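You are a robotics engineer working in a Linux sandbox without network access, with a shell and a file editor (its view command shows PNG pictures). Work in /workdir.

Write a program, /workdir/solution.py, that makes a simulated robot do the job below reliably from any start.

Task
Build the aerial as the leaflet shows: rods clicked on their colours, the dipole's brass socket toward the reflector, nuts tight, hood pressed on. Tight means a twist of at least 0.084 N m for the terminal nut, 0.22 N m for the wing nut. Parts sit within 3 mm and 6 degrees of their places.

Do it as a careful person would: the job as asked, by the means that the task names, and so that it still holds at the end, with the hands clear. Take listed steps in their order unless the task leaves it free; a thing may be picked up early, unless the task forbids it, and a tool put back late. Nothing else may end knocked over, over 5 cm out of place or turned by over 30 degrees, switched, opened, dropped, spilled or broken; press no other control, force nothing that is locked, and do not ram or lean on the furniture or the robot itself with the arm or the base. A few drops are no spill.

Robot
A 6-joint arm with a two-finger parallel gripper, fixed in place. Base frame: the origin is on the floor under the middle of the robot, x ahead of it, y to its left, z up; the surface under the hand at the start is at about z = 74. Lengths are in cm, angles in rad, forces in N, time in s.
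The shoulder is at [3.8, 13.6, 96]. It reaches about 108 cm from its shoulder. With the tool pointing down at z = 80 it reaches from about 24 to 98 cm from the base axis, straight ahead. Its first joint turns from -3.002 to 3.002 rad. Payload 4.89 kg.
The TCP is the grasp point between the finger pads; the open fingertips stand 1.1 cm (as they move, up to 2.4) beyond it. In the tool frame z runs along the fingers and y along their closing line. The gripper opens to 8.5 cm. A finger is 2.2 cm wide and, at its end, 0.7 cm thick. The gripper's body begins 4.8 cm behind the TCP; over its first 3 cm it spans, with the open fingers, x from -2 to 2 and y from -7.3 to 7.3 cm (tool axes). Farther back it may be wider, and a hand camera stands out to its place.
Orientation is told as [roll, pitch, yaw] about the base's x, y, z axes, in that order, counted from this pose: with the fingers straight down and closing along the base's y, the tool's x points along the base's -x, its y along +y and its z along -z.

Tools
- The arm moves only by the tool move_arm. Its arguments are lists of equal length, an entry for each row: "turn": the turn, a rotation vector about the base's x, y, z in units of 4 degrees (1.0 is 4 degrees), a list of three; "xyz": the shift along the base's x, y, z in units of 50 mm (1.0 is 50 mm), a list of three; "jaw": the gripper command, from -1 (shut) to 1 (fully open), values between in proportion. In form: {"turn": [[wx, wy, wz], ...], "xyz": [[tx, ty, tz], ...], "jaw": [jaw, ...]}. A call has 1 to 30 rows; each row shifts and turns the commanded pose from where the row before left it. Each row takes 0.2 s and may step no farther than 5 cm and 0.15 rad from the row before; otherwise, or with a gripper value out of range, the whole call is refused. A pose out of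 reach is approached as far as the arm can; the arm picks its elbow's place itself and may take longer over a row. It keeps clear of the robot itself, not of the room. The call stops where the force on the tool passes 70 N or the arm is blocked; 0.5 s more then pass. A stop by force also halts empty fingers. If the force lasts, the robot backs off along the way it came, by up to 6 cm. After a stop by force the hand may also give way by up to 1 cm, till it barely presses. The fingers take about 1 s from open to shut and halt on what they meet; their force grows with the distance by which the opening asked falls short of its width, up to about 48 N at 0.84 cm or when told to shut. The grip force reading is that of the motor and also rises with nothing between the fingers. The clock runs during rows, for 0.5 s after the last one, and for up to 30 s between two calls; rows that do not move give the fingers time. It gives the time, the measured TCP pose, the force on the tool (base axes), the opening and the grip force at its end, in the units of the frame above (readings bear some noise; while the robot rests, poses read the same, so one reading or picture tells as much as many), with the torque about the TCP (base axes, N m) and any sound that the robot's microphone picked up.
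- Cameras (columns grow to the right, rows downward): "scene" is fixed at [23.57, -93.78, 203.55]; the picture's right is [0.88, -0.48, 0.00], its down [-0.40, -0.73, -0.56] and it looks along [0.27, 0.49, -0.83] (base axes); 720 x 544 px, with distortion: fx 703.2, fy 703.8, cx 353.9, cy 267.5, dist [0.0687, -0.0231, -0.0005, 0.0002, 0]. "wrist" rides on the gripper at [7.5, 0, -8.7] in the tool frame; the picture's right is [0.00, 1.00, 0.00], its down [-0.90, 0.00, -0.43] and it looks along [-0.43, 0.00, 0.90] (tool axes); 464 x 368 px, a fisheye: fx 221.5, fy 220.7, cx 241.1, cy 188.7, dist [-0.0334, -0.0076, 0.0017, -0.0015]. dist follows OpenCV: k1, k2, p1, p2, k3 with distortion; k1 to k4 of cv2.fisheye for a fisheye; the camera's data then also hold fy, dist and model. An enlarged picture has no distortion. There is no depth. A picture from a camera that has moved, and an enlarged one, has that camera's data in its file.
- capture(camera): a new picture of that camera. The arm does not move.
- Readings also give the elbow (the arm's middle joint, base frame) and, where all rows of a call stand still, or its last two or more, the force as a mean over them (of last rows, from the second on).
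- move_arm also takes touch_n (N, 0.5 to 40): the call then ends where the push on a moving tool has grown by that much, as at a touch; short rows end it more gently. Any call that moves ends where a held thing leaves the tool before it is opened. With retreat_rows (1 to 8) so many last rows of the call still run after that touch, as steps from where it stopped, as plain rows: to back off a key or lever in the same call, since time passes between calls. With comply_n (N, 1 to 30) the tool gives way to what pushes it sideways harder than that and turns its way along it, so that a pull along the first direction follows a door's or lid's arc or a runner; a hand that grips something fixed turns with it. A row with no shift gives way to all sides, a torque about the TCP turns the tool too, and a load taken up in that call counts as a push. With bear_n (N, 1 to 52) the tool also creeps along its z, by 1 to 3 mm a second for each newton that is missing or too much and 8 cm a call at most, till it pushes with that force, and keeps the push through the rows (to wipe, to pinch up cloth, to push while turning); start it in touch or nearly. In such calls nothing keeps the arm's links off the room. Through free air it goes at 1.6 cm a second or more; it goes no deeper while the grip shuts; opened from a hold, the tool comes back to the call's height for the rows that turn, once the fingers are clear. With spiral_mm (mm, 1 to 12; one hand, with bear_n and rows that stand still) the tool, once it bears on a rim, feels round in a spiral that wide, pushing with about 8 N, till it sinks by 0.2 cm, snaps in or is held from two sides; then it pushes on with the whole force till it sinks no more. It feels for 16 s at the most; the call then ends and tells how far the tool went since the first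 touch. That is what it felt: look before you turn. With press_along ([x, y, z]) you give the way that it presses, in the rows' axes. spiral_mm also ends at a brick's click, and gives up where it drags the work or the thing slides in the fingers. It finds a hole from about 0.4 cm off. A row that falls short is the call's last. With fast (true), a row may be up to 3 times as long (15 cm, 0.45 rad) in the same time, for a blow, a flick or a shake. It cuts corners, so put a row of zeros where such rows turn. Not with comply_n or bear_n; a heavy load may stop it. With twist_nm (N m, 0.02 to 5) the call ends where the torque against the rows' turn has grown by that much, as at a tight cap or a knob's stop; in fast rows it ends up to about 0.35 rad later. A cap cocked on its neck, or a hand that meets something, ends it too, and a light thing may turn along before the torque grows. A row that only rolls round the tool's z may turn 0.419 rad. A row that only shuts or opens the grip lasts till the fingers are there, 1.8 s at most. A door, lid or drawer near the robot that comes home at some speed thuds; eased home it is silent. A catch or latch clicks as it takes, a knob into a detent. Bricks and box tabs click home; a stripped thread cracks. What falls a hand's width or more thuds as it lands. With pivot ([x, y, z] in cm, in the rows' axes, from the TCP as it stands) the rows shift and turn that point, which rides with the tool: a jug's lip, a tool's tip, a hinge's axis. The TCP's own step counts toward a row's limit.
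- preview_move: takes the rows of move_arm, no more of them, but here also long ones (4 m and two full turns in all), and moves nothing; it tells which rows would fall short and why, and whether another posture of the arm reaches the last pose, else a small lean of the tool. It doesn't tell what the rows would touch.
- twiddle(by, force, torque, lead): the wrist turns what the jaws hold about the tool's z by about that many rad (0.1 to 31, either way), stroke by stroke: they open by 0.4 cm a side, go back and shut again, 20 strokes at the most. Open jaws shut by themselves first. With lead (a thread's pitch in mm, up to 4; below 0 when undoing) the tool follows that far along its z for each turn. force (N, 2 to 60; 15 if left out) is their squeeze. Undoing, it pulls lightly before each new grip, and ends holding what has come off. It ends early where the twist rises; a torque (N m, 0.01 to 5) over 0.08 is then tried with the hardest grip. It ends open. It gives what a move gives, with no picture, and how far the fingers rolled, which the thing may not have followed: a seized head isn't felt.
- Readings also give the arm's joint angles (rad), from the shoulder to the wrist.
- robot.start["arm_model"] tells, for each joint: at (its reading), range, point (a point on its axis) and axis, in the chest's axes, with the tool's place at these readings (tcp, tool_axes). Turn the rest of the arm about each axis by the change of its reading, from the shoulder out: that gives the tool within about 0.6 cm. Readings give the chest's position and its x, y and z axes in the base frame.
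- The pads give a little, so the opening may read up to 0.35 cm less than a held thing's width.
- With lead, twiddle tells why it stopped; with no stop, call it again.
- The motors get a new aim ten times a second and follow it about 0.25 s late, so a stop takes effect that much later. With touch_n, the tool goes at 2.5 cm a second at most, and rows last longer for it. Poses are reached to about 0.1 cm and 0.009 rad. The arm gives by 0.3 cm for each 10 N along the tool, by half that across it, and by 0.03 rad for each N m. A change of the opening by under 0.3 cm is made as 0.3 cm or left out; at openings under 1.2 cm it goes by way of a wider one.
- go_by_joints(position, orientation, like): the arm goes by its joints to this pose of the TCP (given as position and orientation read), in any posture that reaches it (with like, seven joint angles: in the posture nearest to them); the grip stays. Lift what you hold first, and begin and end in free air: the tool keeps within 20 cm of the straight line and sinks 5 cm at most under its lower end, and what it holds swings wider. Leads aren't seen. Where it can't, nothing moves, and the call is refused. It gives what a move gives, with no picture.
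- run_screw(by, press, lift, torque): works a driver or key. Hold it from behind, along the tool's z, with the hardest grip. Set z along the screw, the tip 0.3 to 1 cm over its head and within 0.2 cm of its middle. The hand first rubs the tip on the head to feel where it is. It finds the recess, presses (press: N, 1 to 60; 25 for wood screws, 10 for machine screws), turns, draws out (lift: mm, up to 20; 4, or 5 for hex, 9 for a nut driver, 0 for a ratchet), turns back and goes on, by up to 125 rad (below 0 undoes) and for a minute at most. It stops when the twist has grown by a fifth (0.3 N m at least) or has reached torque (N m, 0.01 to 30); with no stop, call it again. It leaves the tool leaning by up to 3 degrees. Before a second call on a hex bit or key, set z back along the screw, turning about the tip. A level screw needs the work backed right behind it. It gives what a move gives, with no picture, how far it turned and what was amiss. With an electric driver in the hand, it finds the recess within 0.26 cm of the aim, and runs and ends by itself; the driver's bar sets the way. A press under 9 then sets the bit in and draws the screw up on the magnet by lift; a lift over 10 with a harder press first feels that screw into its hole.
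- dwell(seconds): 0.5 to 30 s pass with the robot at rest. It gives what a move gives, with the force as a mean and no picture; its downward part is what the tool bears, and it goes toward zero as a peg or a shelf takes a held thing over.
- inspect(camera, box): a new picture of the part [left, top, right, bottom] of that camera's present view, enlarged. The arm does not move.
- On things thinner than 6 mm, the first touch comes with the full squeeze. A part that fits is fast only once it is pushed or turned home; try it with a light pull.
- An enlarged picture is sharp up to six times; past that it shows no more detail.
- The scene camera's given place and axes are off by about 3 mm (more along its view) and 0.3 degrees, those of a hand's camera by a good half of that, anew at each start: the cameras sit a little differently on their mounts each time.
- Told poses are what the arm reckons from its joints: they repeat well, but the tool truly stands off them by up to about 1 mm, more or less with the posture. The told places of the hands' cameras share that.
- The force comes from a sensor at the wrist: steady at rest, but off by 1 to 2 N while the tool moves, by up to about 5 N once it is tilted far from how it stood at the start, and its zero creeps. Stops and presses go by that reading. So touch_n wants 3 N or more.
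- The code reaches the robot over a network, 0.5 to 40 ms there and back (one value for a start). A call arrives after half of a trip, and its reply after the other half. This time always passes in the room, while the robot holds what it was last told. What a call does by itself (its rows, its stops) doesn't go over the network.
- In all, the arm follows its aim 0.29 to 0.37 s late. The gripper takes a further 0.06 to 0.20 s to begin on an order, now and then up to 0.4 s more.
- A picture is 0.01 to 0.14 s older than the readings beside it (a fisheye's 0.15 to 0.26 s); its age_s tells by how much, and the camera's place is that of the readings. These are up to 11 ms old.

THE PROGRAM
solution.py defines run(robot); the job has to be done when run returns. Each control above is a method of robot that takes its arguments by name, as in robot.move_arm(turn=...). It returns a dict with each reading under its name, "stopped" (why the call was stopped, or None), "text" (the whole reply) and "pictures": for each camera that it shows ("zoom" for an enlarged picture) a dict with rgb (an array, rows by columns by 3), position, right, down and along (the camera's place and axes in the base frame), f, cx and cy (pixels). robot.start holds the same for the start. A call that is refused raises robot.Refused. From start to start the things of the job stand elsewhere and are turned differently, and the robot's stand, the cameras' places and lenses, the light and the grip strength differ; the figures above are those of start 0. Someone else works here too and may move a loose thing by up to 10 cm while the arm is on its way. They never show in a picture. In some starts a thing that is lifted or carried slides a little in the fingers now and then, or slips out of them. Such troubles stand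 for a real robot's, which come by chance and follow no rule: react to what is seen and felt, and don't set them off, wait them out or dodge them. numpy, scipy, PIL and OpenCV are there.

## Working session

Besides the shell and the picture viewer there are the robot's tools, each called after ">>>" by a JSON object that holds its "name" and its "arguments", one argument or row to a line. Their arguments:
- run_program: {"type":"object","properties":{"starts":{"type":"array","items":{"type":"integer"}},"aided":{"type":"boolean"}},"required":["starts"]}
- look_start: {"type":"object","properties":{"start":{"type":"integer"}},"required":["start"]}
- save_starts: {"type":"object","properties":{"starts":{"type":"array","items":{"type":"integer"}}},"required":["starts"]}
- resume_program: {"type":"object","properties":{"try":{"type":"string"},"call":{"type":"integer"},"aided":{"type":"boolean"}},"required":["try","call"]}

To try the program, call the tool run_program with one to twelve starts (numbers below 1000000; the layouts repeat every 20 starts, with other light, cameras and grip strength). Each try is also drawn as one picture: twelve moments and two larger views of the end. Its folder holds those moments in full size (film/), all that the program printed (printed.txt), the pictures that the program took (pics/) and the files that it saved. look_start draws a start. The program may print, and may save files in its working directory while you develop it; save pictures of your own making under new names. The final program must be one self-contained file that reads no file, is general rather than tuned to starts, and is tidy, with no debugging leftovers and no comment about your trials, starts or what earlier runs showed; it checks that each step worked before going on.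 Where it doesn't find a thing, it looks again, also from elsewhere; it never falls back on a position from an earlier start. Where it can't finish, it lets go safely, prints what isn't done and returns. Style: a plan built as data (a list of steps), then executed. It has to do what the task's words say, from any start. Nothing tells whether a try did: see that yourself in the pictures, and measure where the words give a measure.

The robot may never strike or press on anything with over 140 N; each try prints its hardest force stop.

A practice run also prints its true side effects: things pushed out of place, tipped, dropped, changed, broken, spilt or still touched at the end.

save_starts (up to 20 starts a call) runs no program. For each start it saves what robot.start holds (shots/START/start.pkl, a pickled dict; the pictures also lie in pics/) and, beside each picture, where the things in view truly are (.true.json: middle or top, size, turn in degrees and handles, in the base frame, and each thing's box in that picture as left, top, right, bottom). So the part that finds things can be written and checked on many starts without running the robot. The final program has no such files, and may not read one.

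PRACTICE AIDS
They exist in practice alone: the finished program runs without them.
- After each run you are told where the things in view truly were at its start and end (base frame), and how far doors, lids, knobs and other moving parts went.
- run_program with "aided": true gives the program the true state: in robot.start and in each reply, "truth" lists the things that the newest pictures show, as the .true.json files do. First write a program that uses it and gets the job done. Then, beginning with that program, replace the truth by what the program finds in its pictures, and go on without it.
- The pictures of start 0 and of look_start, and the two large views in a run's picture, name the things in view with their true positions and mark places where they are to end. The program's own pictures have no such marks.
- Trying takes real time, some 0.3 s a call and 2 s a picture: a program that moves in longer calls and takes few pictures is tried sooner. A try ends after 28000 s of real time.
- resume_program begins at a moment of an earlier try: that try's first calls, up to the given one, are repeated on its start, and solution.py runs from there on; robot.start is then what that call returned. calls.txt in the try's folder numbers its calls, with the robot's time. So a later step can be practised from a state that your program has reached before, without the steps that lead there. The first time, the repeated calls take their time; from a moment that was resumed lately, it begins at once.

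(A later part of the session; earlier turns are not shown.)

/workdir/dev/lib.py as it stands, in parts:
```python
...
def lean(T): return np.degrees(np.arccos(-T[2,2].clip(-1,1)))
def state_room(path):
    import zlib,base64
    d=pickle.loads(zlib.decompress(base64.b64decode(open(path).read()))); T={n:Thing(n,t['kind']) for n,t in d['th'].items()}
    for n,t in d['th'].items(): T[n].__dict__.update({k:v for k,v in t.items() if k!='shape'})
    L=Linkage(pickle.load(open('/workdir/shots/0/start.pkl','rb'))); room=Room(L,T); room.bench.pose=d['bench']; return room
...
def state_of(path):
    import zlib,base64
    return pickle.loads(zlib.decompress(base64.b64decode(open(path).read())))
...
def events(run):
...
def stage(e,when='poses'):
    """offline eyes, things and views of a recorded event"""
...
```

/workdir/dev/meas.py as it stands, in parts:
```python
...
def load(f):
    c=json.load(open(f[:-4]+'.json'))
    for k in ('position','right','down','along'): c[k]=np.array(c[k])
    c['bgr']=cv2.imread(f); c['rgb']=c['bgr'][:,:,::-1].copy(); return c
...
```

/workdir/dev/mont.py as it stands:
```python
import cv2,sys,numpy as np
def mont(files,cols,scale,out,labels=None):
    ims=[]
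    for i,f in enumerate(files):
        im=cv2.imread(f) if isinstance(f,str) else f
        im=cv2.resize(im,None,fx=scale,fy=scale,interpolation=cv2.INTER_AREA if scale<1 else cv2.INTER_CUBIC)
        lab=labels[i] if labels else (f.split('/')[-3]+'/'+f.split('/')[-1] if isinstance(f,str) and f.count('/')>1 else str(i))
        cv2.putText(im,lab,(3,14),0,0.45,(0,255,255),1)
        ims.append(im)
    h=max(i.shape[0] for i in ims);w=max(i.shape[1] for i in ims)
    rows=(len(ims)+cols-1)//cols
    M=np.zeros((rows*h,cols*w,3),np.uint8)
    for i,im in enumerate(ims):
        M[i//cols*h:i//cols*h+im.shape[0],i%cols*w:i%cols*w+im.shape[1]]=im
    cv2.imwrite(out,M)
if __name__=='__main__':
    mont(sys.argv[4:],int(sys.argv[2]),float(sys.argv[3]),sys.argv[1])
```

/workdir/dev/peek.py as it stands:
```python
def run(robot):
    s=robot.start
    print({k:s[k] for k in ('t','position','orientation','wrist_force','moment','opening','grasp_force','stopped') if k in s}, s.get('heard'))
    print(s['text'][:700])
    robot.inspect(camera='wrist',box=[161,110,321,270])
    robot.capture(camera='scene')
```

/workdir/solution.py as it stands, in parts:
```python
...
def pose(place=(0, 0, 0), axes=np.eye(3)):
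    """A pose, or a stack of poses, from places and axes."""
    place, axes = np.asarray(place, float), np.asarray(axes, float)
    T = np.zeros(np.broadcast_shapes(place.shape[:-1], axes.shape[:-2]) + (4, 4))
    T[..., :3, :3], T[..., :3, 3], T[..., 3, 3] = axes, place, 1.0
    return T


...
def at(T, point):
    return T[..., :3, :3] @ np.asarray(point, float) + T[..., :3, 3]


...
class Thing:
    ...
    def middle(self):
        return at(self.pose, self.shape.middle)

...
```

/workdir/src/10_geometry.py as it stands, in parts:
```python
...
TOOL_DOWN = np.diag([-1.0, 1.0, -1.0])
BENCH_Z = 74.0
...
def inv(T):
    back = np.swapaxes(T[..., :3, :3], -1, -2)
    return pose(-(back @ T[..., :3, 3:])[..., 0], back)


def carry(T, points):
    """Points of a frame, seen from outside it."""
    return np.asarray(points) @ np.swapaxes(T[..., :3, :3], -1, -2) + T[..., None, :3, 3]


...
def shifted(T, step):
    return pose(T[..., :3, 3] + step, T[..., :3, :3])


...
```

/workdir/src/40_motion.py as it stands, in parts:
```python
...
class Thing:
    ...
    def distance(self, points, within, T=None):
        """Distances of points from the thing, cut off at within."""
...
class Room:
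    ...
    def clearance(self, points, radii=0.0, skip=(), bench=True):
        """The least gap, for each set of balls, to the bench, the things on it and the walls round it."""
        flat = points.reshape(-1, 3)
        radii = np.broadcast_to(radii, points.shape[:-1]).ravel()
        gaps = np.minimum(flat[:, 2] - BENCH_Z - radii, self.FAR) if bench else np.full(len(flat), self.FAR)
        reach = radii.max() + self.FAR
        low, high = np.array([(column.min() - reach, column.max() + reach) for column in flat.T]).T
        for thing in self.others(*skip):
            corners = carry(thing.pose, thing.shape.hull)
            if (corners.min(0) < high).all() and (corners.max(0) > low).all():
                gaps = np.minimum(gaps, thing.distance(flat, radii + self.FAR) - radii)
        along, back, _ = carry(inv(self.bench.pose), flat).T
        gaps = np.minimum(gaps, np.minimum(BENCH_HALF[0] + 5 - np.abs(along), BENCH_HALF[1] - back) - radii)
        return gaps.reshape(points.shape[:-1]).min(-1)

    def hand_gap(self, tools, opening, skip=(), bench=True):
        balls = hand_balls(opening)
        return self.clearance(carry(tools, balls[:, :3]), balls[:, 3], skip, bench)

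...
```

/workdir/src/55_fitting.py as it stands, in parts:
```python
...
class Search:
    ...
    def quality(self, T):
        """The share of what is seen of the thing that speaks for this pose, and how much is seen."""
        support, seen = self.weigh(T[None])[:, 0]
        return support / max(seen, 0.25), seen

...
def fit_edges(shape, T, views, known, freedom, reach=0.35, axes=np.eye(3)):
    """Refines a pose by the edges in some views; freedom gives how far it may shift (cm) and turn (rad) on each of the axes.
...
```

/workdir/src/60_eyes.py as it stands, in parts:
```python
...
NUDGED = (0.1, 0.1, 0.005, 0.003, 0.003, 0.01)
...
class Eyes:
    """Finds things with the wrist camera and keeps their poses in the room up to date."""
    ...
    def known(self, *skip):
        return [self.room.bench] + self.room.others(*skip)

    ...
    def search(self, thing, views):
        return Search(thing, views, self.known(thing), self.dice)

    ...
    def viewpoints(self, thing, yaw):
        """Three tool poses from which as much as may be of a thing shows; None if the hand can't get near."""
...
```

View /workdir/runs/082_start1039/film.png

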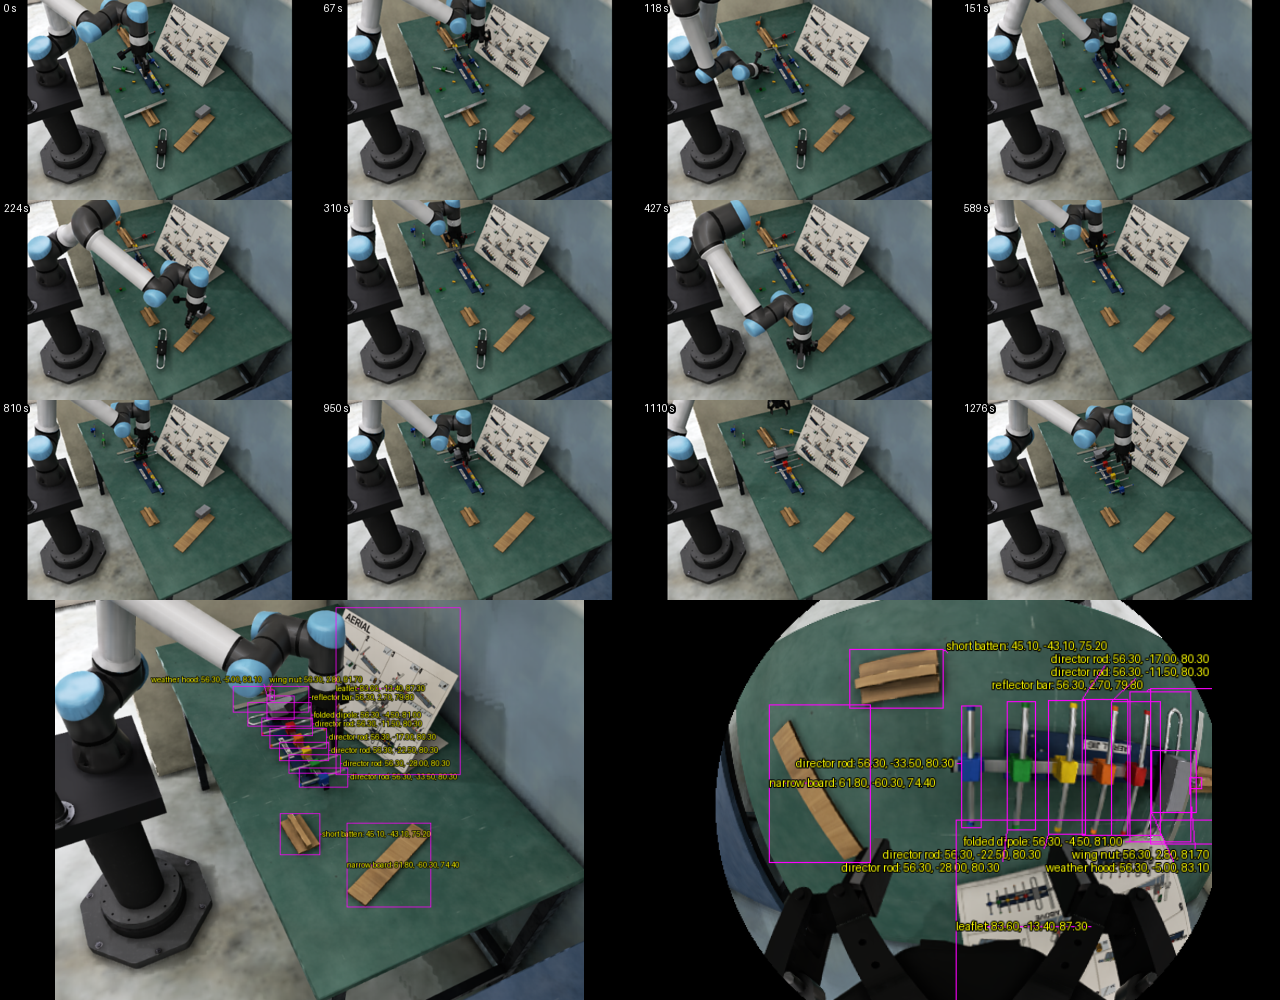

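```bash
cd /workdir && cat > dev/t84.py <<'E'
exec(open('/workdir/dev/lib.py').read())
np.set_printoptions(precision=2,suppress=True,linewidth=200)
run='runs/082_start1039'
for s in ('00','08','14'):
    room=state_room(run+'/state_%s.txt'%s); t=room.things['leaflet']; print(s,t.middle(),np.degrees(np.arctan2(t.pose[1,0],t.pose[0,0])),'bench',room.bench.pose[:3,3],np.degrees(np.arctan2(room.bench.pose[1,0],room.bench.pose[0,0])))
room.linkage.__dict__.update(state_of(run+'/state_00.txt')['link'])
for e in events(run):
    if 700<e['n']<735: print(e['what'],e['name'],e['n'],[ (n,T[:3,3],round(lean(T))) for n,T,_ in e['shots'][::2]], None if e['poses']['leaflet'] is None else at(e['poses']['leaflet'],t.shape.middle))
E
timeout 100 python3 dev/t84.py; cp dev/peek.py solution.py
```

```text
00 [ 84.04 -13.5   87.31] -74.02654659646417 bench [ 66.75 -15.17  74.  ] -91.0
08 [ 84.04 -13.5   87.31] -74.02654659646417 bench [ 66.75 -15.17  74.  ] -91.0
14 [ 84.04 -13.5   87.31] -74.02654659646417 bench [ 66.75 -15.17  74.  ] -91.0
study yellow rod 701 [(701, array([66.52,  2.14, 90.1 ]), 0), (704, array([53.55, 10.22, 89.03]), 0), (707, array([61.97, 22.95, 90.12]), 0)] [ 84.04 -13.5   87.31]
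still_there yellow rod 711 [(711, array([59.28, 11.44, 80.93]), 5)] [ 84.04 -13.5   87.31]
in_hand yellow rod 716 [(716, array([74.41, 20.4 , 79.25]), 5)] [ 84.04 -13.5   87.31]
study yellow rod 725 [(725, array([82.68, 14.25, 85.51]), 2), (728, array([71.73, 19.75, 84.54]), 0), (731, array([77.65, 30.59, 85.46]), 0)] [ 84.04 -13.5   87.31]
```

>>> {"name": "resume_program", "arguments": {
  "try": "082_start1039",
  "call": 723
}}

```text
start 1039: the program ran to its end; ended at 1075 s after 2 calls; force stops 1, the hardest at 84 N; side effects: wj aerial leaflet is still touched; picture: runs/083_start1039/film.png
truly, at the start (base frame, cm): reflector bar middle [44.9, -39.1, 76.2], turned -87.0 degrees; balun board middle [38.0, -19.3, 74.6], turned 88.0 degrees; wing nut middle [61.2, -61.7, 75.5], turned 115.0 degrees; folded dipole middle [42.3, -62.5, 76.1], turned -30.0 degrees; terminal nut middle [46.9, -16.8, 74.6], turned 144.0 degrees; terminal nut middle [62.9, -27.1, 74.6], turned -2.0 degrees; weather hood middle [70.8, -52.5, 75.9], turned 108.0 degrees; director rod middle [68.5, 19.0, 75.0], turned 9.0 degrees; director rod middle [57.6, 40.3, 75.0], turned 63.0 degrees; director rod middle [59.0, 11.5, 75.0], turned -96.0 degrees; director rod middle [45.3, -5.0, 75.0], turned -137.0 degrees; director rod middle [63.2, -5.4, 75.0], turned 1.0 degrees; short batten middle [45.1, -43.1, 75.2], turned -87.0 degrees; narrow board middle [61.8, -60.3, 74.4], turned -66.0 degrees
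truly, at the end (base frame, cm): reflector bar middle [56.3, 2.7, 79.8], turned -92.0 degrees; wing nut middle [56.3, 2.8, 81.7], turned 78.0 degrees; folded dipole middle [56.3, -4.5, 81.0], turned -90.0 degrees; weather hood middle [56.3, -5.0, 83.1], turned 90.0 degrees; director rod middle [56.3, -11.5, 80.3], turned 90.0 degrees; director rod middle [56.3, -17.0, 80.3], turned -90.0 degrees; director rod middle [74.8, 20.8, 75.0], turned 135.0 degrees; director rod middle [42.0, 24.3, 75.5], turned 165.0 degrees; director rod middle [39.4, 39.4, 75.0], turned -15.0 degrees; leaflet middle [83.8, -13.4, 87.3], turned -74.0 degrees; long batten middle [57.4, 23.4, 75.2], turned -88.0 degrees
{'t': 1075.1, 'position': [83.2, 13.73, 96.27], 'orientation': [-0.117, -0.019, 0.286], 'wrist_force': [0.4, -1.3, 3.4], 'moment': [-0.03, -0.04, 0.06], 'opening': 8.51, 'grasp_force': 0.7, 'stopped': 'stopped in row 3: the force on the tool passed its limit at 84 N (the readings are from after the stop); the commanded pose is now the measured one'} None
t: 1075.1
position: [83.2, 13.73, 96.27]
orientation: [-0.117, -0.019, 0.286]
wrist_force: [0.4, -1.3, 3.4]
moment: [-0.03, -0.04, 0.06]
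opening: 8.51
grasp_force: 0.7
joint angles: [0.038, 0.723, 0.0, 1.054, 1.826, 1.679, -0.25]
elbow: [34.1, 1.8, 127.89]
joints allow a turn about the tool's z of: [3.316, -2.793]
chest position: [0.01, -0.02, 96.01]
chest axes: [[1.0, -0.0002, -0.0002], [0.0002, 1.0, 0.0002], [0.0002, -0.0002, 1.0]]
stops so far: 1, the hardest at 84 N
stopped in row 3: the force on the tool passed its limit at 84 N (the readings are from after the stop); the commanded pose is now the measured one
```

```bash
cd /workdir && cat > dev/t84.py <<'E'
exec(open('/workdir/dev/lib.py').read())
np.set_printoptions(precision=2,suppress=True,linewidth=200)
for run,p,a in [('082_start1037',(83.8,-5.9),-83),('082_start1038',(87.6,-15.7),-78),('082_start1039',(83.6,-13.4),-74),('082_start1040',(96.2,-9.2),-80),('082_start1041',(66.8,51.1),-41),('079_start1035',(80.2,-2.3),-106)]:
    room=state_room('runs/'+run+'/state_00.txt'); t=room.things['leaflet']; print(run,(t.middle()-[*p,87.3])@t.pose[:3,:3],'%.1f'%(np.degrees(np.arctan2(t.pose[1,0],t.pose[0,0]))-a))
run='runs/082_start1039'; room=state_room(run+'/state_14.txt'); room.linkage.__dict__.update(state_of(run+'/state_00.txt')['link'])
e=[e for e in events(run) if e['n']==725][0]; B=e['shots'][0][1]
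print(room.hand_gap(shifted(B,np.arange(0,22,1.5)[:,None]*Z),8.53))
t=room.things['leaflet']; t.pose=shifted(t.pose,np.array([-.44,.1,0])); print(room.hand_gap(shifted(B,np.arange(0,22,1.5)[:,None]*Z),8.53))
E
timeout 100 python3 dev/t84.py; grep -c "stopped on its way" runs/0[5-8]*/log.txt | grep -v ":0"; grep -n "class Shape" -A62 src/20_shapes.py
```

```text
082_start1037 [ 0.02 -0.08  0.01] 0.2
082_start1038 [0.07 0.03 0.02] -0.4
082_start1039 [0.22 0.39 0.  ] -0.0
082_start1040 [-0.05  0.05  0.01] -0.3
082_start1041 [0.06 0.12 0.01] 0.4
079_start1035 [0.09 0.15 0.01] -0.3
[2.   1.85 2.05 1.62 0.98 0.93 0.95 1.04 1.03 1.64 1.65 1.71 2.52 3.   3.  ]
[1.97 1.81 2.01 1.97 1.37 1.33 1.35 1.37 1.41 1.87 1.86 1.92 2.67 3.   3.  ]
runs/082_start1039/log.txt:1
90:class Shape:
91-    """A rigid thing as coloured boxes and tubes, with marks on its faces."""
92-
93-    def __init__(self, solids, marks=(), spacing=0.5):
94-        self.solids = solids
95-        self.frames = np.array([s.frame for s in solids])
96-        self.halves = np.array([s.half for s in solids])
97-        self.rounds = np.array([s.round for s in solids])
98-        self.corners = [carry(s.frame, [n * s.half[0] + z * Z for n in ring(1, 9, 12) for z in both(s.half[2])] if s.round
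99-                              else list(itertools.product(*map(both, s.half)))) for s in solids]
100-        self.hull = np.concatenate(self.corners)
101-        self.low, self.high = self.hull.min(0), self.hull.max(0)
102-        self.middle, self.radius = (self.low + self.high) / 2, np.linalg.norm(self.high - self.low) / 2
103-        self.outline = self.bare([solid_skin(s, max(spacing, 0.6), True) for s in solids], -0.03)[0][:, :3]
104-        self.skin, self.skin_solid = self.bare([solid_skin(s, spacing, False) for s in solids], 0.005)
105-        self.edges, self.edge_solid = self.bare([solid_edges(s, spacing * 0.6) for s in solids], -0.03)
106-        self.edges = np.concatenate([self.edges, *marks])
107-        self.edge_solid = np.r_[self.edge_solid, np.full(len(self.edges) - len(self.edge_solid), -1)]
108-
109-    def bare(self, samples, margin):
110-        """The samples of the solids that are not buried in another solid, and the solid of each."""
111-        owner = np.concatenate([np.full(len(rows), i) for i, rows in enumerate(samples)])
112-        rows = np.concatenate(samples)
113-        distances = self.distances(rows[:, :3] + (0.01 * rows[:, 3:6] if margin > 0 else 0))
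114-        distances[owner, np.arange(len(rows))] = np.inf
115-        keep = distances.min(0) > margin
116-        return rows[keep], owner[keep]
117-
118-    def distances(self, points):
119-        """Signed distance of each point (columns) from each solid (rows)."""
120-        back = inv(self.frames)
121-        p = np.abs(back[:, :3, :3] @ points.T + back[:, :3, 3:])
122-        p[self.rounds, 0] = np.hypot(p[self.rounds, 0], p[self.rounds, 1])
123-        p[self.rounds, 1] = -1e3
124-        q = p - self.halves[..., None]
125-        return np.sqrt(np.square(np.maximum(q, 0)).sum(1)) + np.minimum(q.max(1), 0)
126-
127-    def spans(self, eye, rays, which=slice(None), slack=0.0):
128-        """Where rays from the eye enter and leave each solid, in lengths of the ray."""
129-        frames, rounds = self.frames[which], self.rounds[which, None]
130-        start = (eye - frames[:, None, :3, 3]) @ frames[:, :3, :3]
131-        ray = rays @ frames[:, :3, :3] + 1e-9
132-        half = np.maximum(self.halves - slack, 0.01)[which, None]
133-        t0, t1 = (-half - start) / ray, (half - start) / ray
134-        enter, leave = np.minimum(t0, t1).max(-1), np.maximum(t0, t1).min(-1)
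135-        if rounds.any():
136-            a = np.square(ray[..., :2]).sum(-1)
137-            b = (start * ray)[..., :2].sum(-1) / a
138-            root = np.sqrt(np.maximum(b * b - (np.square(start[..., :2]).sum(-1) - half[..., 0] ** 2) / a, 0))
139-            enter = np.where(rounds, np.maximum(enter, -b - root), enter)
140-            leave = np.where(rounds, np.minimum(leave, -b + root), leave)
141-        return enter, leave
142-
143-    def hides(self, points, eye, own=None):
144-        """Which points the shape hides from the eye; own names a solid for each point that is passed over."""
145-        enter, leave = self.spans(eye, points - eye, slack=0.02 + 0.4 * np.array([[s.bevel] for s in self.solids]))
146-        hit = (leave > np.maximum(enter, 0)) & (enter < 0.998)
147-        if own is not None:
148-            hit &= np.arange(len(self.solids))[:, None] != own
149-        return hit.any(0)
150-
151-    @functools.cached_property
152-    def shown(self):
```

```bash
cd /workdir && python3 -c "
import json,glob
for f in glob.glob('shots/0/pics/*true.json')[:1]:
    d=json.load(open(f)); d=d if isinstance(d,list) else d.get('things',d)
    print([t for t in d if 'leaf' in t['name']])
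"; ls runs/083_start1039/pics runs/083_start1039/film; python3 - <<'E'
import cv2,glob,numpy as np
F=sorted(glob.glob('/workdir/runs/083_start1039/pics/*scene.png')); a=cv2.imread(F[-1]); b=cv2.imread(sorted(glob.glob('/workdir/runs/083_start1039/film/*.png'))[-1]); print(a.shape,b.shape)
cv2.imwrite('/workdir/tmp/m1.png',cv2.resize(a[0:300,280:640],None,fx=3,fy=3,interpolation=cv2.INTER_CUBIC))
E
```

```text
[]
runs/083_start1039/film:
00_0s.png
01_67s.png
02_103s.png
03_151s.png
04_224s.png
05_279s.png
06_384s.png
07_476s.png
08_655s.png
09_902s.png
10_1001s.png
11_1075s.png

runs/083_start1039/pics:
776_zoom.json
776_zoom.png
777_scene.json
777_scene.png
(544, 720, 3) (400, 640, 3)
```

View /workdir/runs/083_start1039/film.png

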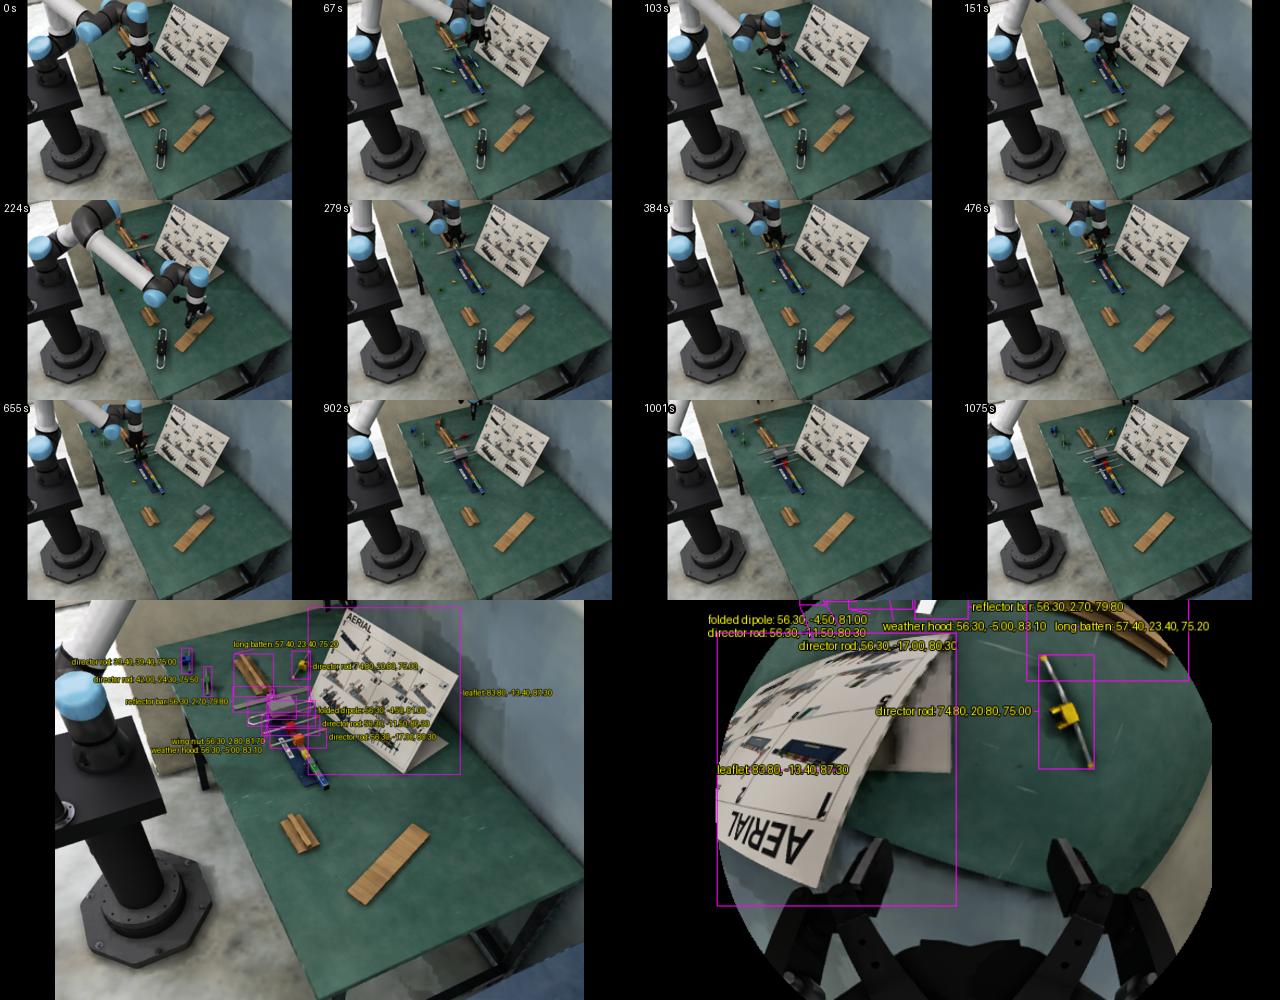

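```bash
cd /workdir && cat > dev/t84.py <<'E'
exec(open('/workdir/dev/lib.py').read())
np.set_printoptions(precision=2,suppress=True,linewidth=200)
run='runs/082_start1039'; room=state_room(run+'/state_14.txt'); d=state_of(run+'/state_14.txt'); room.linkage.__dict__.update(d['link'])
e=[e for e in events(run) if e['n']==725][0]; B=e['shots'][0][1]
print('goal',B[:3,3],Rotation.from_matrix(B[:3,:3]@TOOL_DOWN.T).as_euler('xyz'))
for n,T in e['poses'].items(): room.things[n].pose=T
E=Eyes.__new__(Eyes); E.__dict__.update(d['e'],room=room); tools=E.viewpoints(room.things['yellow rod'],0.0)
for T in tools: print(T[:3,3],Rotation.from_matrix(T[:3,:3]@TOOL_DOWN.T).as_euler('xyz'),room.hand_gap(shifted(T,np.arange(0,22,1.5)[:,None]*Z),8.53))
t=room.things['leaflet']; print('corners',carry(t.pose,t.shape.corners[0]))
S=pose((83.2,13.73,96.27),Rotation.from_euler('xyz',[-0.117,-0.019,0.286]).as_matrix()@TOOL_DOWN); print(room.hand_gap(S[None],8.53))
t.pose=shifted(t.pose,np.array([-.24,.1,0])); print(room.hand_gap(S[None],8.53)); print('corner in tool',carry(inv(S)@t.pose,t.shape.corners[0]))
E
timeout 100 python3 dev/t84.py; python3 -c "
import json,glob
for f in glob.glob('/workdir/shots/1/pics/*true.json')+glob.glob('/workdir/shots/2/pics/*true.json'):
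    d=json.load(open(f)); d=d if isinstance(d,list) else d.get('things',d)
    print([t for t in d if 'leaf' in t['name']])
"
```

```text
goal [82.68 14.25 85.51] [ 0.03 -0.    0.3 ]
[82.68 14.11 85.48] [0.   0.   0.29] [2.25 2.09 2.18 1.5  0.89 0.87 0.92 0.92 1.02 1.52 1.5  1.59 2.51 3.   3.  ]
[71.76 19.79 84.56] [0.   0.   0.29] [3. 3. 3. 3. 3. 3. 3. 3. 3. 3. 3. 3. 3. 3. 3.]
[77.73 30.56 85.48] [0.   0.   0.29] [3. 3. 3. 3. 3. 3. 3. 3. 3. 3. 3. 3. 3. 3. 3.]
corners [[ 68.97   3.99  74.08]
 [ 81.89   7.76 100.55]
 [ 69.23   4.07  73.94]
 [ 82.14   7.84 100.42]
 [ 80.53 -36.39  74.19]
 [ 93.45 -32.61 100.67]
 [ 80.79 -36.31  74.06]
 [ 93.7  -32.54 100.53]]
[1.15]
[1.35]
corner in tool [[ 17.02  -2.58  22.33]
 [  3.06  -5.66  -3.71]
 [ 16.76  -2.56  22.47]
 [  2.8   -5.65  -3.57]
 [ 17.32 -44.3   27.11]
 [  3.36 -47.39   1.08]
 [ 17.06 -44.29  27.25]
 [  3.1  -47.37   1.22]]
[]
[]
[{'name': 'leaflet', 'centre': [84.4, 4.0, 87.3], 'size': [42.0, 19.3, 26.5], 'yaw': -84.0, 'tilt': 0, 'foot_top_z': [74.0, 100.5], 'box': [84, 191, 324, 348]}]
[{'name': 'leaflet', 'centre': [84.4, 4.0, 87.3], 'size': [42.0, 19.3, 26.5], 'yaw': -84.0, 'tilt': 0, 'foot_top_z': [74.0, 100.5], 'box': [252, 10, 462, 222]}]
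```

```bash
cd /workdir && cat > tmp/e1.py <<'E'
import sys; sys.path.insert(0,'/workdir/dev'); from ed import *
sub('''        """The least gap, for each set of balls, to the bench, the things on it and the walls round it."""
''','''        """The least gap, for each set of balls, to the bench, the things on it and the walls round it.

        The leaflet gets a berth that widens toward its top, where hand and arm pass at speed.
        """
''')
sub('''        reach = radii.max() + self.FAR
''','''        reach = radii.max() + 2 * self.FAR
''')
sub('''                gaps = np.minimum(gaps, thing.distance(flat, radii + self.FAR) - radii)
''','''                berth = radii + np.clip(0.12 * (flat[:, 2] - BENCH_Z - 2), 0, 2.5) if thing.kind == "leaflet" else radii
                gaps = np.minimum(gaps, thing.distance(flat, berth + self.FAR) - berth)
''')
E
python3 tmp/e1.py; timeout 100 python3 dev/t84.py | head -4;  grep -n "wing nut" runs/082_start1040/log.txt | cut -c1-150 | tail -8; awk '$1>=415 && $1<=640' runs/082_start1040/log.txt | grep -v stroke | cut -c1-190
```

```text
goal [82.68 14.25 85.51] [ 0.03 -0.    0.3 ]
[85.02 21.63 85.48] [0.   0.   1.08] [2.71 2.32 2.13 2.   2.1  2.51 3.   3.   3.   3.   3.   3.   3.   3.   3.  ]
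[73.28 17.93 84.56] [0.   0.   1.08] [3. 3. 3. 3. 3. 3. 3. 3. 3. 3. 3. 3. 3. 3. 3.]
[69.89 29.76 85.48] [0.   0.   1.08] [3. 3. 3. 3. 3. 3. 3. 3. 3. 3. 3. 3. 3. 3. 3.]
40: 216   stroke wing nut [0.00 0.00 -0.01] [0.2 0.1 0.4] 0 [0.00 0.00 0.00] side [0 1 0 0 0]
41: 221   stroke wing nut [0.00 -0.02 0.02] [0.0 0.8 -0.1] 0 [0.00 0.00 0.00] side [0 0 0 1 1]
42: 226   stroke wing nut [0.00 0.00 -0.02] [-0.1 0.6 0.0] 0 [0.00 0.00 0.00] side [1 1 1 1 1]
43: 231   stroke wing nut [0.00 -0.01 -0.01] [-0.4 0.2 0.2] 0 [0.00 0.00 0.00] side [0 1 1 1 0]
44: 236   stroke wing nut [0.00 0.00 -0.00] [-0.3 0.6 0.7] 0 [0.00 0.00 0.00] side [1 0 0 1 1]
45: 241   stroke wing nut [0.00 -0.01 0.02] [-0.6 0.1 0.4] 0 [0.00 0.00 0.00] side [1 1 1 1 1]
49: 251   stroke wing nut [0.00 0.01 -0.02] [-0.1 0.1 0.0] 5 [0.00 0.02 0.04 0.54 0.56 0.63] side [0 0 0 0 1 0 0 0 0]
50: 252 === done True screw_on wing nut t 380.9 cpu 52
 417 study second nut True [80.6 -59.0 74.6] tilt 89 lift 0.00 
 417 pick second nut w1.32 lean 49/40 hold [0.29 0.00 2.48] out [-0.0 0.0 3.0] to [51.9 -35.0 74.0] tilt 0
 423   gripped 1.28
 424     move_arm {} 26 p [53.14 -36.28 78.28] F [-0.1 1.4 0.5] M [-0.22 -0.03 0.09] op 0.35 stopped in row 26: the held thing left the tool 
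 425 SETBACK the second nut slipped out of the fingers op [1.28, 1.28, 0.35, 0.35]
 452 identify missing []
 461 study second nut True [54.9 24.8 74.6] tilt 90 lift 0.00 
 470 study yellow rod True [54.8 25.0 75.1] tilt 88 lift 0.03 
 479 study second nut True [55.1 24.6 74.9] tilt 64 lift 0.01 
 488 study red rod True [72.8 49.0 75.1] tilt 87 lift 0.03 
 497 study orange rod True [77.1 43.6 75.1] tilt 86 lift 0.00 
 506 study yellow rod True [54.8 25.0 75.1] tilt 87 lift 0.04 
 515 study green rod True [62.1 30.6 75.1] tilt 86 lift 0.00 
 524 study blue rod True [60.4 14.9 75.7] tilt 173 lift 0.01 
 524 SETBACK there is no way to grip the second nut op [None, 8.48, None, None]
 533 study second nut True [55.1 24.6 74.8] tilt 106 lift 0.00 
 542 study yellow rod True [54.8 25.0 75.0] tilt 89 lift 0.00 
 551 study second nut None
 572 identify missing []
 581 study second nut True [51.8 -34.8 74.9] tilt 0 lift 0.00 
 581 pick second nut w1.32 lean 0/0 hold [0.20 0.00 1.79] out [0.0 0.0 3.0] to [48.9 -17.0 74.0] tilt 0
 587   gripped 1.28
 589   in_hand second nut near [0.01 -0.02 -0.00][-0.0 0.0 0.0] 0.71 far [0.06 -0.02 -0.06][-0.0 -0.2 -0.0] 0.80 
 591     move_arm {'touch_n': 3} 8 p [49.13 -17.05 76.67] F [0.1 -0.3 0.0] M [0.05 0.00 0.02] op 1.28 stopped in row 8: touch 
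 603 study second nut True [48.9 -17.0 74.9] tilt 0 lift 0.00 
 603 pick second nut w1.32 lean 0/0 hold [-0.00 -0.00 2.39] out [0.0 0.0 3.0] to [68.3 5.0 82.2] tilt 0
 609   gripped 1.28
 611   in_hand second nut near [0.01 0.01 -0.00][-0.0 0.0 0.0] 0.69 far [0.05 0.01 -0.06][-0.0 0.1 0.0] 0.80 
 613     move_arm {'touch_n': 5} 7 p [68.39 4.99 85.95] F [0.3 0.2 -0.1] M [0.00 0.05 0.02] op 1.28 stopped in row 6: touch 
 614   brought second nut [-0.05 -0.01 0.54]
 616     move_arm {'bear_n': 4} 16 p [68.38 4.99 85.92] F [-1.2 0.1 5.6] M [0.08 0.05 0.05] op 1.28  
 639     move_arm {'twist_nm': 0.077} 12 p [68.37 5.01 86.13] F [-0.1 0.5 -0.3] M [-0.06 0.05 0.01] op 1.2 stopped in row 3: the torque grew by the amount asked 
```

View /workdir/runs/082_start1040/film.png

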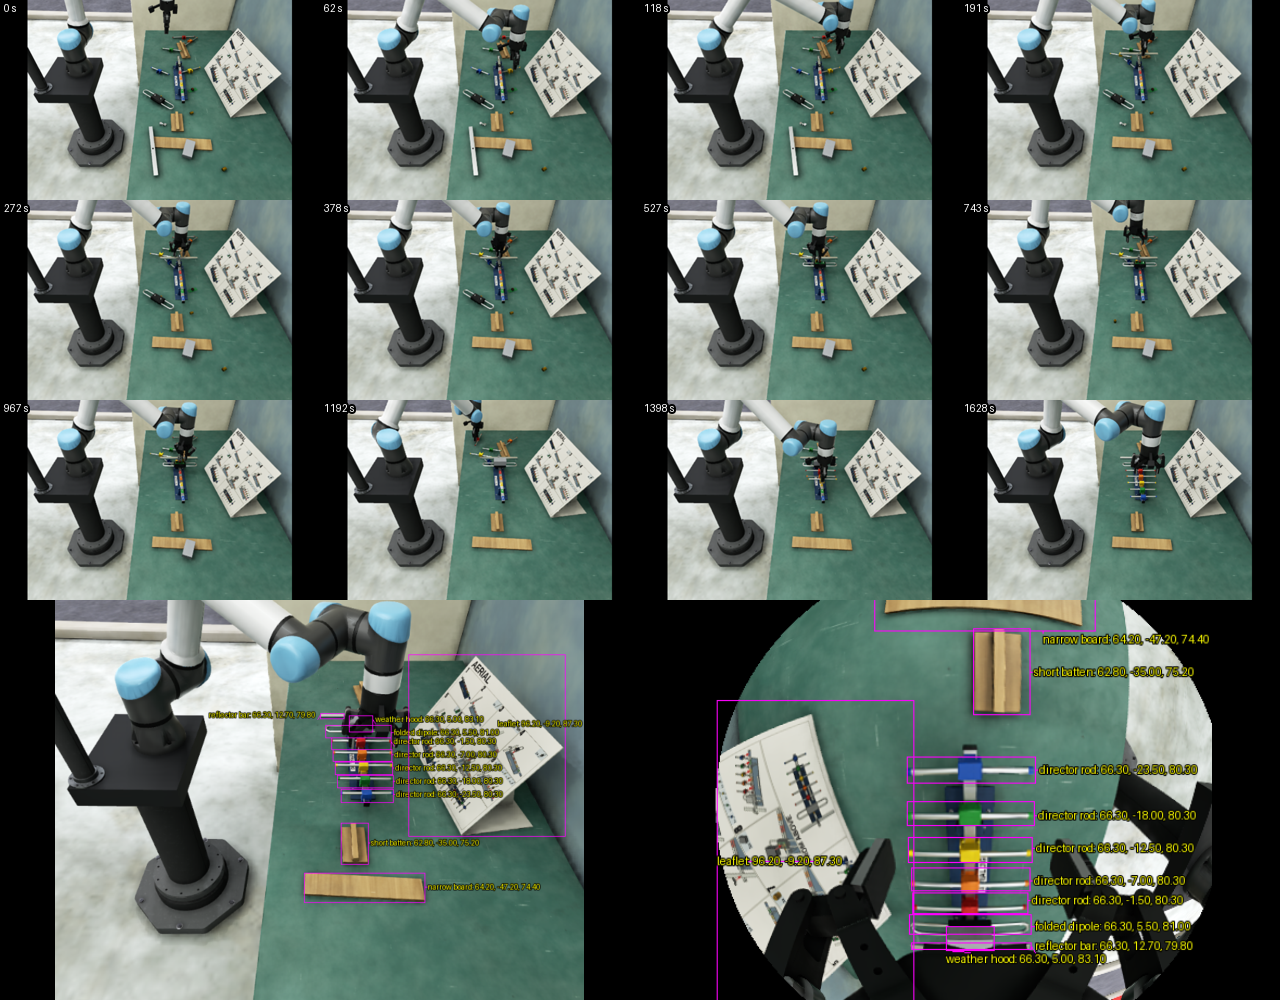

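```bash
cd /workdir; timeout 60 python3 dev/z.py runs/082_start1040 6 0.5 453-461 471-479 525-533 543-551; sed -n 110,140p dev/lib.py; cat dev/t42.py; grep -n "class Evidence" -A62 src/50_pictures.py
```

```text
    for e in out: e['files']=[D.get(n) for n,_,_ in e['shots']]; e['n']=e['shots'][0][0] if e['shots'] else -1; e['run']=run
    return out
LINK=Linkage(pickle.load(open('/workdir/shots/0/start.pkl','rb')))
def stage(e,when='poses'):
    """offline eyes, things and views of a recorded event"""
    TH={n:Thing(n,'nut' if n in('first nut','second nut') else n) for n in e[when]}
    for n,t in TH.items(): t.pose=e[when][n]; t.built=n in e['built']
    room=Room(LINK,TH); room.bench.pose=e['bench']
    E=Eyes.__new__(Eyes); E.room=room; E.dice=np.random.default_rng(1); E.gains=e['gains']; E.correction=e['C']; V=[]
    for f,(n,tool,op) in zip(e['files'],e['shots']):
        v=View(meas.load(f),tool,op); v.adjust(e['C'],e['gains']); v.n=n; V.append(v)
    return E,TH,V
def true_of(e,t,T):
    c=[x for x in e['truth'] if 'size' in x and kind_of(x)==t.kind]
    return min(c,key=lambda x:np.linalg.norm(at(T,t.shape.middle)-x['centre'])) if c else None
# offline replay of recorded studies: t42.py [kinds=a,b] runs...
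exec(open('/workdir/dev/lib.py').read())
np.set_printoptions(precision=2,suppress=True,floatmode='fixed',sign=' ')
kinds=os.environ.get('K','').split(',') if os.environ.get('K') else None
class A: 
    aim=np.eye(4)
    def spread(s): pass
    def travel(s,T): pass
for run in sys.argv[1:]:
    EV=[e for e in events(run) if e['what']=='study' and len(e['files'])==6 and None not in e['files']]; n=bad=0
    for e in EV:
        E,TH,V=stage(e,'poses'); t=TH[e['name']]
        if kinds and t.kind not in kinds: continue
        tr=true_of(e,t,t.pose)
        if not tr or np.linalg.norm(t.middle()-tr['centre'])>1.5: continue
        it=iter(V); E.arm=A(); E.viewpoints=lambda *a:np.array([np.eye(4)]*3); E.view=lambda *a:next(it)
        r=E.study(t); n+=1; old=e['after'][t.name]
        f=lambda T:'lost' if T is None else '%s %3d'%(at(T,t.shape.middle)-tr['centre'],tilt_of(T)-tr['tilt'])
        if kinds or t.pose is None or np.linalg.norm(t.middle()-tr['centre'])>.3 or abs(tilt_of(t.pose)-tr['tilt'])>5: bad+=1; print(run[-2:],e['n'],'%-10s'%t.name,r,'new',f(t.pose),'old',f(old),tr['tilt'],flush=True)
    print(run[-2:],'n',n,'shown',bad,flush=True)
135:class Evidence:
136-    """How much each pixel of a view speaks for each material of a shape (-1 to 1), given the known things."""
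137-
138-    def __init__(self, view, shape, known):
139-        self.view, self.shape = view, shape
140-        depth, material = view.expect(known)
141-        self.depth = cv2.erode(depth, np.ones((3, 3))).ravel()
142-        kernel = np.ones((5, 5))
143-        near = [cv2.erode(material.astype(np.uint8), kernel), cv2.dilate(material.astype(np.uint8), kernel), material]
144-        expected = np.max([densities()[m, view.bins] for m in near], 0) + stray_density()[view.bins]
145-        self.colours = sorted({s.colour for s in shape.solids}, key=[s.colour for s in shape.solids].index)
146-        likely = np.array([densities()[MATERIALS.index(c), view.bins] for c in self.colours])
147-        telling = np.isfinite(depth) | np.isin(self.colours, VIVID)[:, None, None]
148-        self.maps = ((likely - expected) / (likely + expected) * telling).reshape(len(self.colours), -1)
149-        self.colour_of = np.array([self.colours.index(s.colour) for s in shape.solids])[shape.skin_solid]
150-        self.shiny = np.array([s.colour == "metal" for s in shape.solids])[shape.skin_solid]
151-
152-    def weigh(self, poses, some=slice(None)):
153-        """For each pose, the area that speaks for it less that against it, and the whole area seen."""
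154-        shape, view = self.shape, self.view
155-        result = np.zeros((2, len(poses)))
156-        pixels, depth = view.project(at(poses, shape.middle))
157-        reach = 1.4 * shape.radius * view.f / np.maximum(depth, 1)[:, None]
158-        near = ((pixels > -reach) & (pixels < len(view.rgb) + reach)).all(-1)
159-        if near.any():
160-            poses = poses[near]
161-            areas = shape.shown[:, some][np.argmax((at(inv(poses), view.eye) - shape.middle) @ DIRECTIONS.T, -1)]
162-            local = carry((inv(view.camera) @ poses).astype(np.float32), shape.skin[some, :3].astype(np.float32))
163-            cells, inside = view.cells(local[..., :2] / np.maximum(local[..., 2:], 1) * view.f + view.centre.astype(np.float32))
164-            areas = areas * (inside & (local[..., 2] < self.depth[cells] + 0.3))
165-            if self.shiny.any():
166-                upward = poses[:, 2, :3] @ shape.skin[some, 3:6].T
167-                areas = areas * np.where(self.shiny[some], np.clip(2.5 * upward - 0.2, 0, 1), 1)
168-            result[:, near] = (areas * self.maps[self.colour_of[some], cells]).sum(-1), areas.sum(-1)
169-        return result
170-
171-    def spots(self):
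172-        """Rows of the camera's place, a place on the bench that shows the main material, and the area that it stands for."""
173-        strong = cv2.blur(self.maps[0].reshape(self.view.bins.shape), (3, 3)) > 0.3
174-        places, eye = self.view.floor(1.5)[strong], self.view.eye
175-        return np.c_[eye + 0 * places, places, np.square(places - eye).sum(-1) * (2 / self.view.f) ** 2]
```

View /workdir/tmp/m1.png

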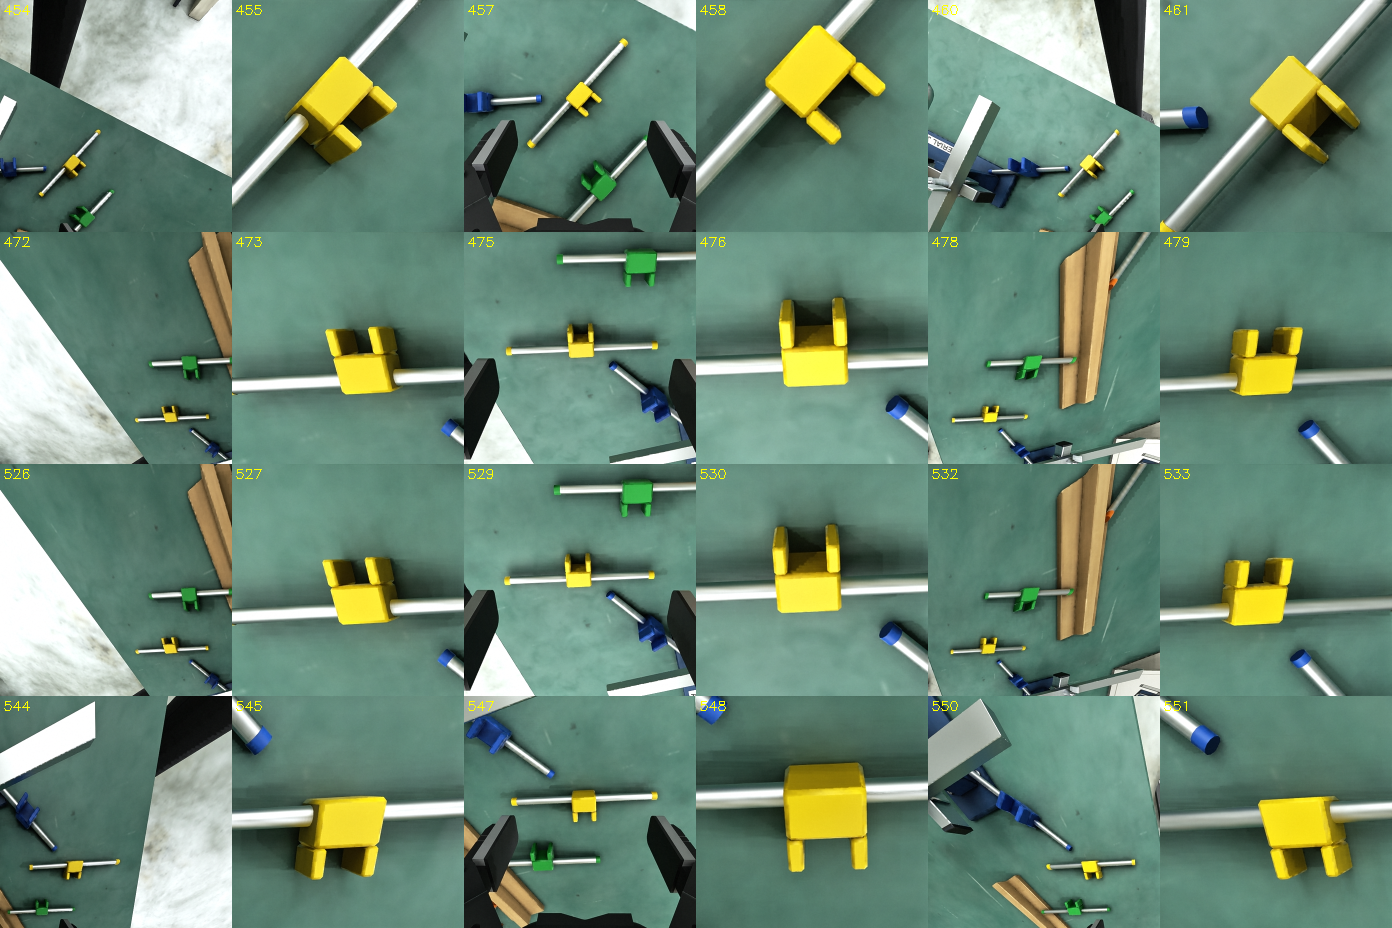

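```bash
cd /workdir && cat > dev/t85.py <<'E'
# scores of recorded studies: quality, seen, edges, depth of the middle in other things
exec(open('/workdir/dev/lib.py').read())
np.set_printoptions(precision=2,suppress=True,linewidth=200)
out=[]
for run in sys.argv[2:]:
    if not os.path.exists(run+'/events.pkl'): continue
    for e in events(run):
        if e['what']!='study' or len(e['files'])!=6 or None in e['files'] or e['after'][e['name']] is None or not e['result']: continue
        if 'nut' not in e['name'] and e['name'] not in('balun','hood'): continue
        E,TH,V=stage(e,'after'); t=TH[e['name']]; close=V[1::2]; views=close+V[::2] if t.shape.radius>4 else close
        q,seen=E.search(t,views).quality(t.pose); ed=fit_edges(t.shape,t.pose,views,E.known(t),NUDGED,.08)[1]
        out.append((t.kind,run[5:],e['n'],q,seen,ed,E.room.clearance(t.middle()[None],0.,(t,),bench=False),E.room.clearance(carry(t.pose,t.shape.outline),0.,(t,),bench=False)))
pickle.dump(out,open(sys.argv[1],'wb'))
E
(timeout 500 python3 dev/t85.py tmp/q1.pkl runs/082_* runs/079_* runs/077_* runs/069_* &) ; timeout 500 python3 dev/t85.py tmp/q2.pkl runs/062_* runs/065_* runs/066_* runs/068_*; sleep 20; python3 - <<'E'
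import pickle,numpy as np
np.set_printoptions(precision=2,suppress=True,linewidth=200)
O=pickle.load(open('/workdir/tmp/q1.pkl','rb'))+pickle.load(open('/workdir/tmp/q2.pkl','rb'))
for k in ('nut','wing nut','balun','hood'):
    R=[o for o in O if o[0]==k]; v=np.array([o[3:] for o in R],float); print(k,len(R)); print(np.percentile(v,[0,2,10,50],axis=0))
    for o in R:
        if o[3]+o[5]<.95 or o[7]<-.15 or o[4]<1: print('   ',o[1],o[2],np.array(o[3:],float))
E
```

```text
nut 323
[[ 0.39  0.32  0.2  -0.64 -0.83]
 [ 0.59  1.8   0.45  0.61 -0.  ]
 [ 0.79  2.47  0.56  0.93  0.09]
 [ 0.86  2.85  0.63  3.    3.  ]]
    082_start1040 454 [ 0.49  0.36  0.83 -0.49 -0.74]
    082_start1040 472 [ 0.4   0.44  0.2  -0.59 -0.75]
    082_start1040 526 [ 0.58  0.32  0.28 -0.64 -0.79]
    069_start1004 449 [ 0.71  2.59  0.46  0.5  -0.16]
    069_start1005 1102 [ 0.4   0.63  0.42 -0.38 -0.83]
    069_start1005 1193 [0.59 0.65 0.35 1.53 0.5 ]
    068_start1001 451 [ 0.53  1.34  0.4   0.24 -0.04]
wing nut 170
[[-0.01  0.86  0.42  0.63 -0.02]
 [ 0.39  1.1   0.48  0.7   0.02]
 [ 0.6   1.4   0.51  1.08  0.42]
 [ 0.85  2.2   0.56  3.    3.  ]]
    069_start1000 241 [0.33 2.55 0.58 3.   3.  ]
    069_start1004 212 [0.39 2.56 0.52 3.   3.  ]
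    065_start1008 183 [0.39 2.53 0.54 3.   3.  ]
    066_start1012 224 [0.13 2.36 0.56 3.   3.  ]
    066_start1015 181 [0.39 2.5  0.56 3.   3.  ]
    066_start1015 203 [-0.01  2.55  0.58  3.    3.  ]
    068_start1003 200 [0.55 0.86 0.55 0.89 0.02]
balun 38
[[ 0.6   2.52  0.46  0.64 -0.05]
 [ 0.6   2.57  0.46  1.06  0.  ]
 [ 0.63  2.6   0.47  2.58  0.28]
 [ 0.67  2.74  0.52  3.    3.  ]]
hood 37
[[ 0.77  5.47  0.63 -0.05 -0.28]
 [ 0.83  5.49  0.64  0.92 -0.26]
 [ 0.89  5.54  0.66  1.54 -0.1 ]
 [ 0.91  5.68  0.74  3.    3.  ]]
    082_start1039 561 [ 0.86  5.47  0.69  1.3  -0.19]
    079_start1034 556 [ 0.92  5.54  0.63  1.78 -0.25]
    077_start1013 812 [ 0.77  5.49  0.82 -0.05 -0.28]
    066_start1014 574 [ 0.92  5.54  0.7   1.75 -0.19]
```

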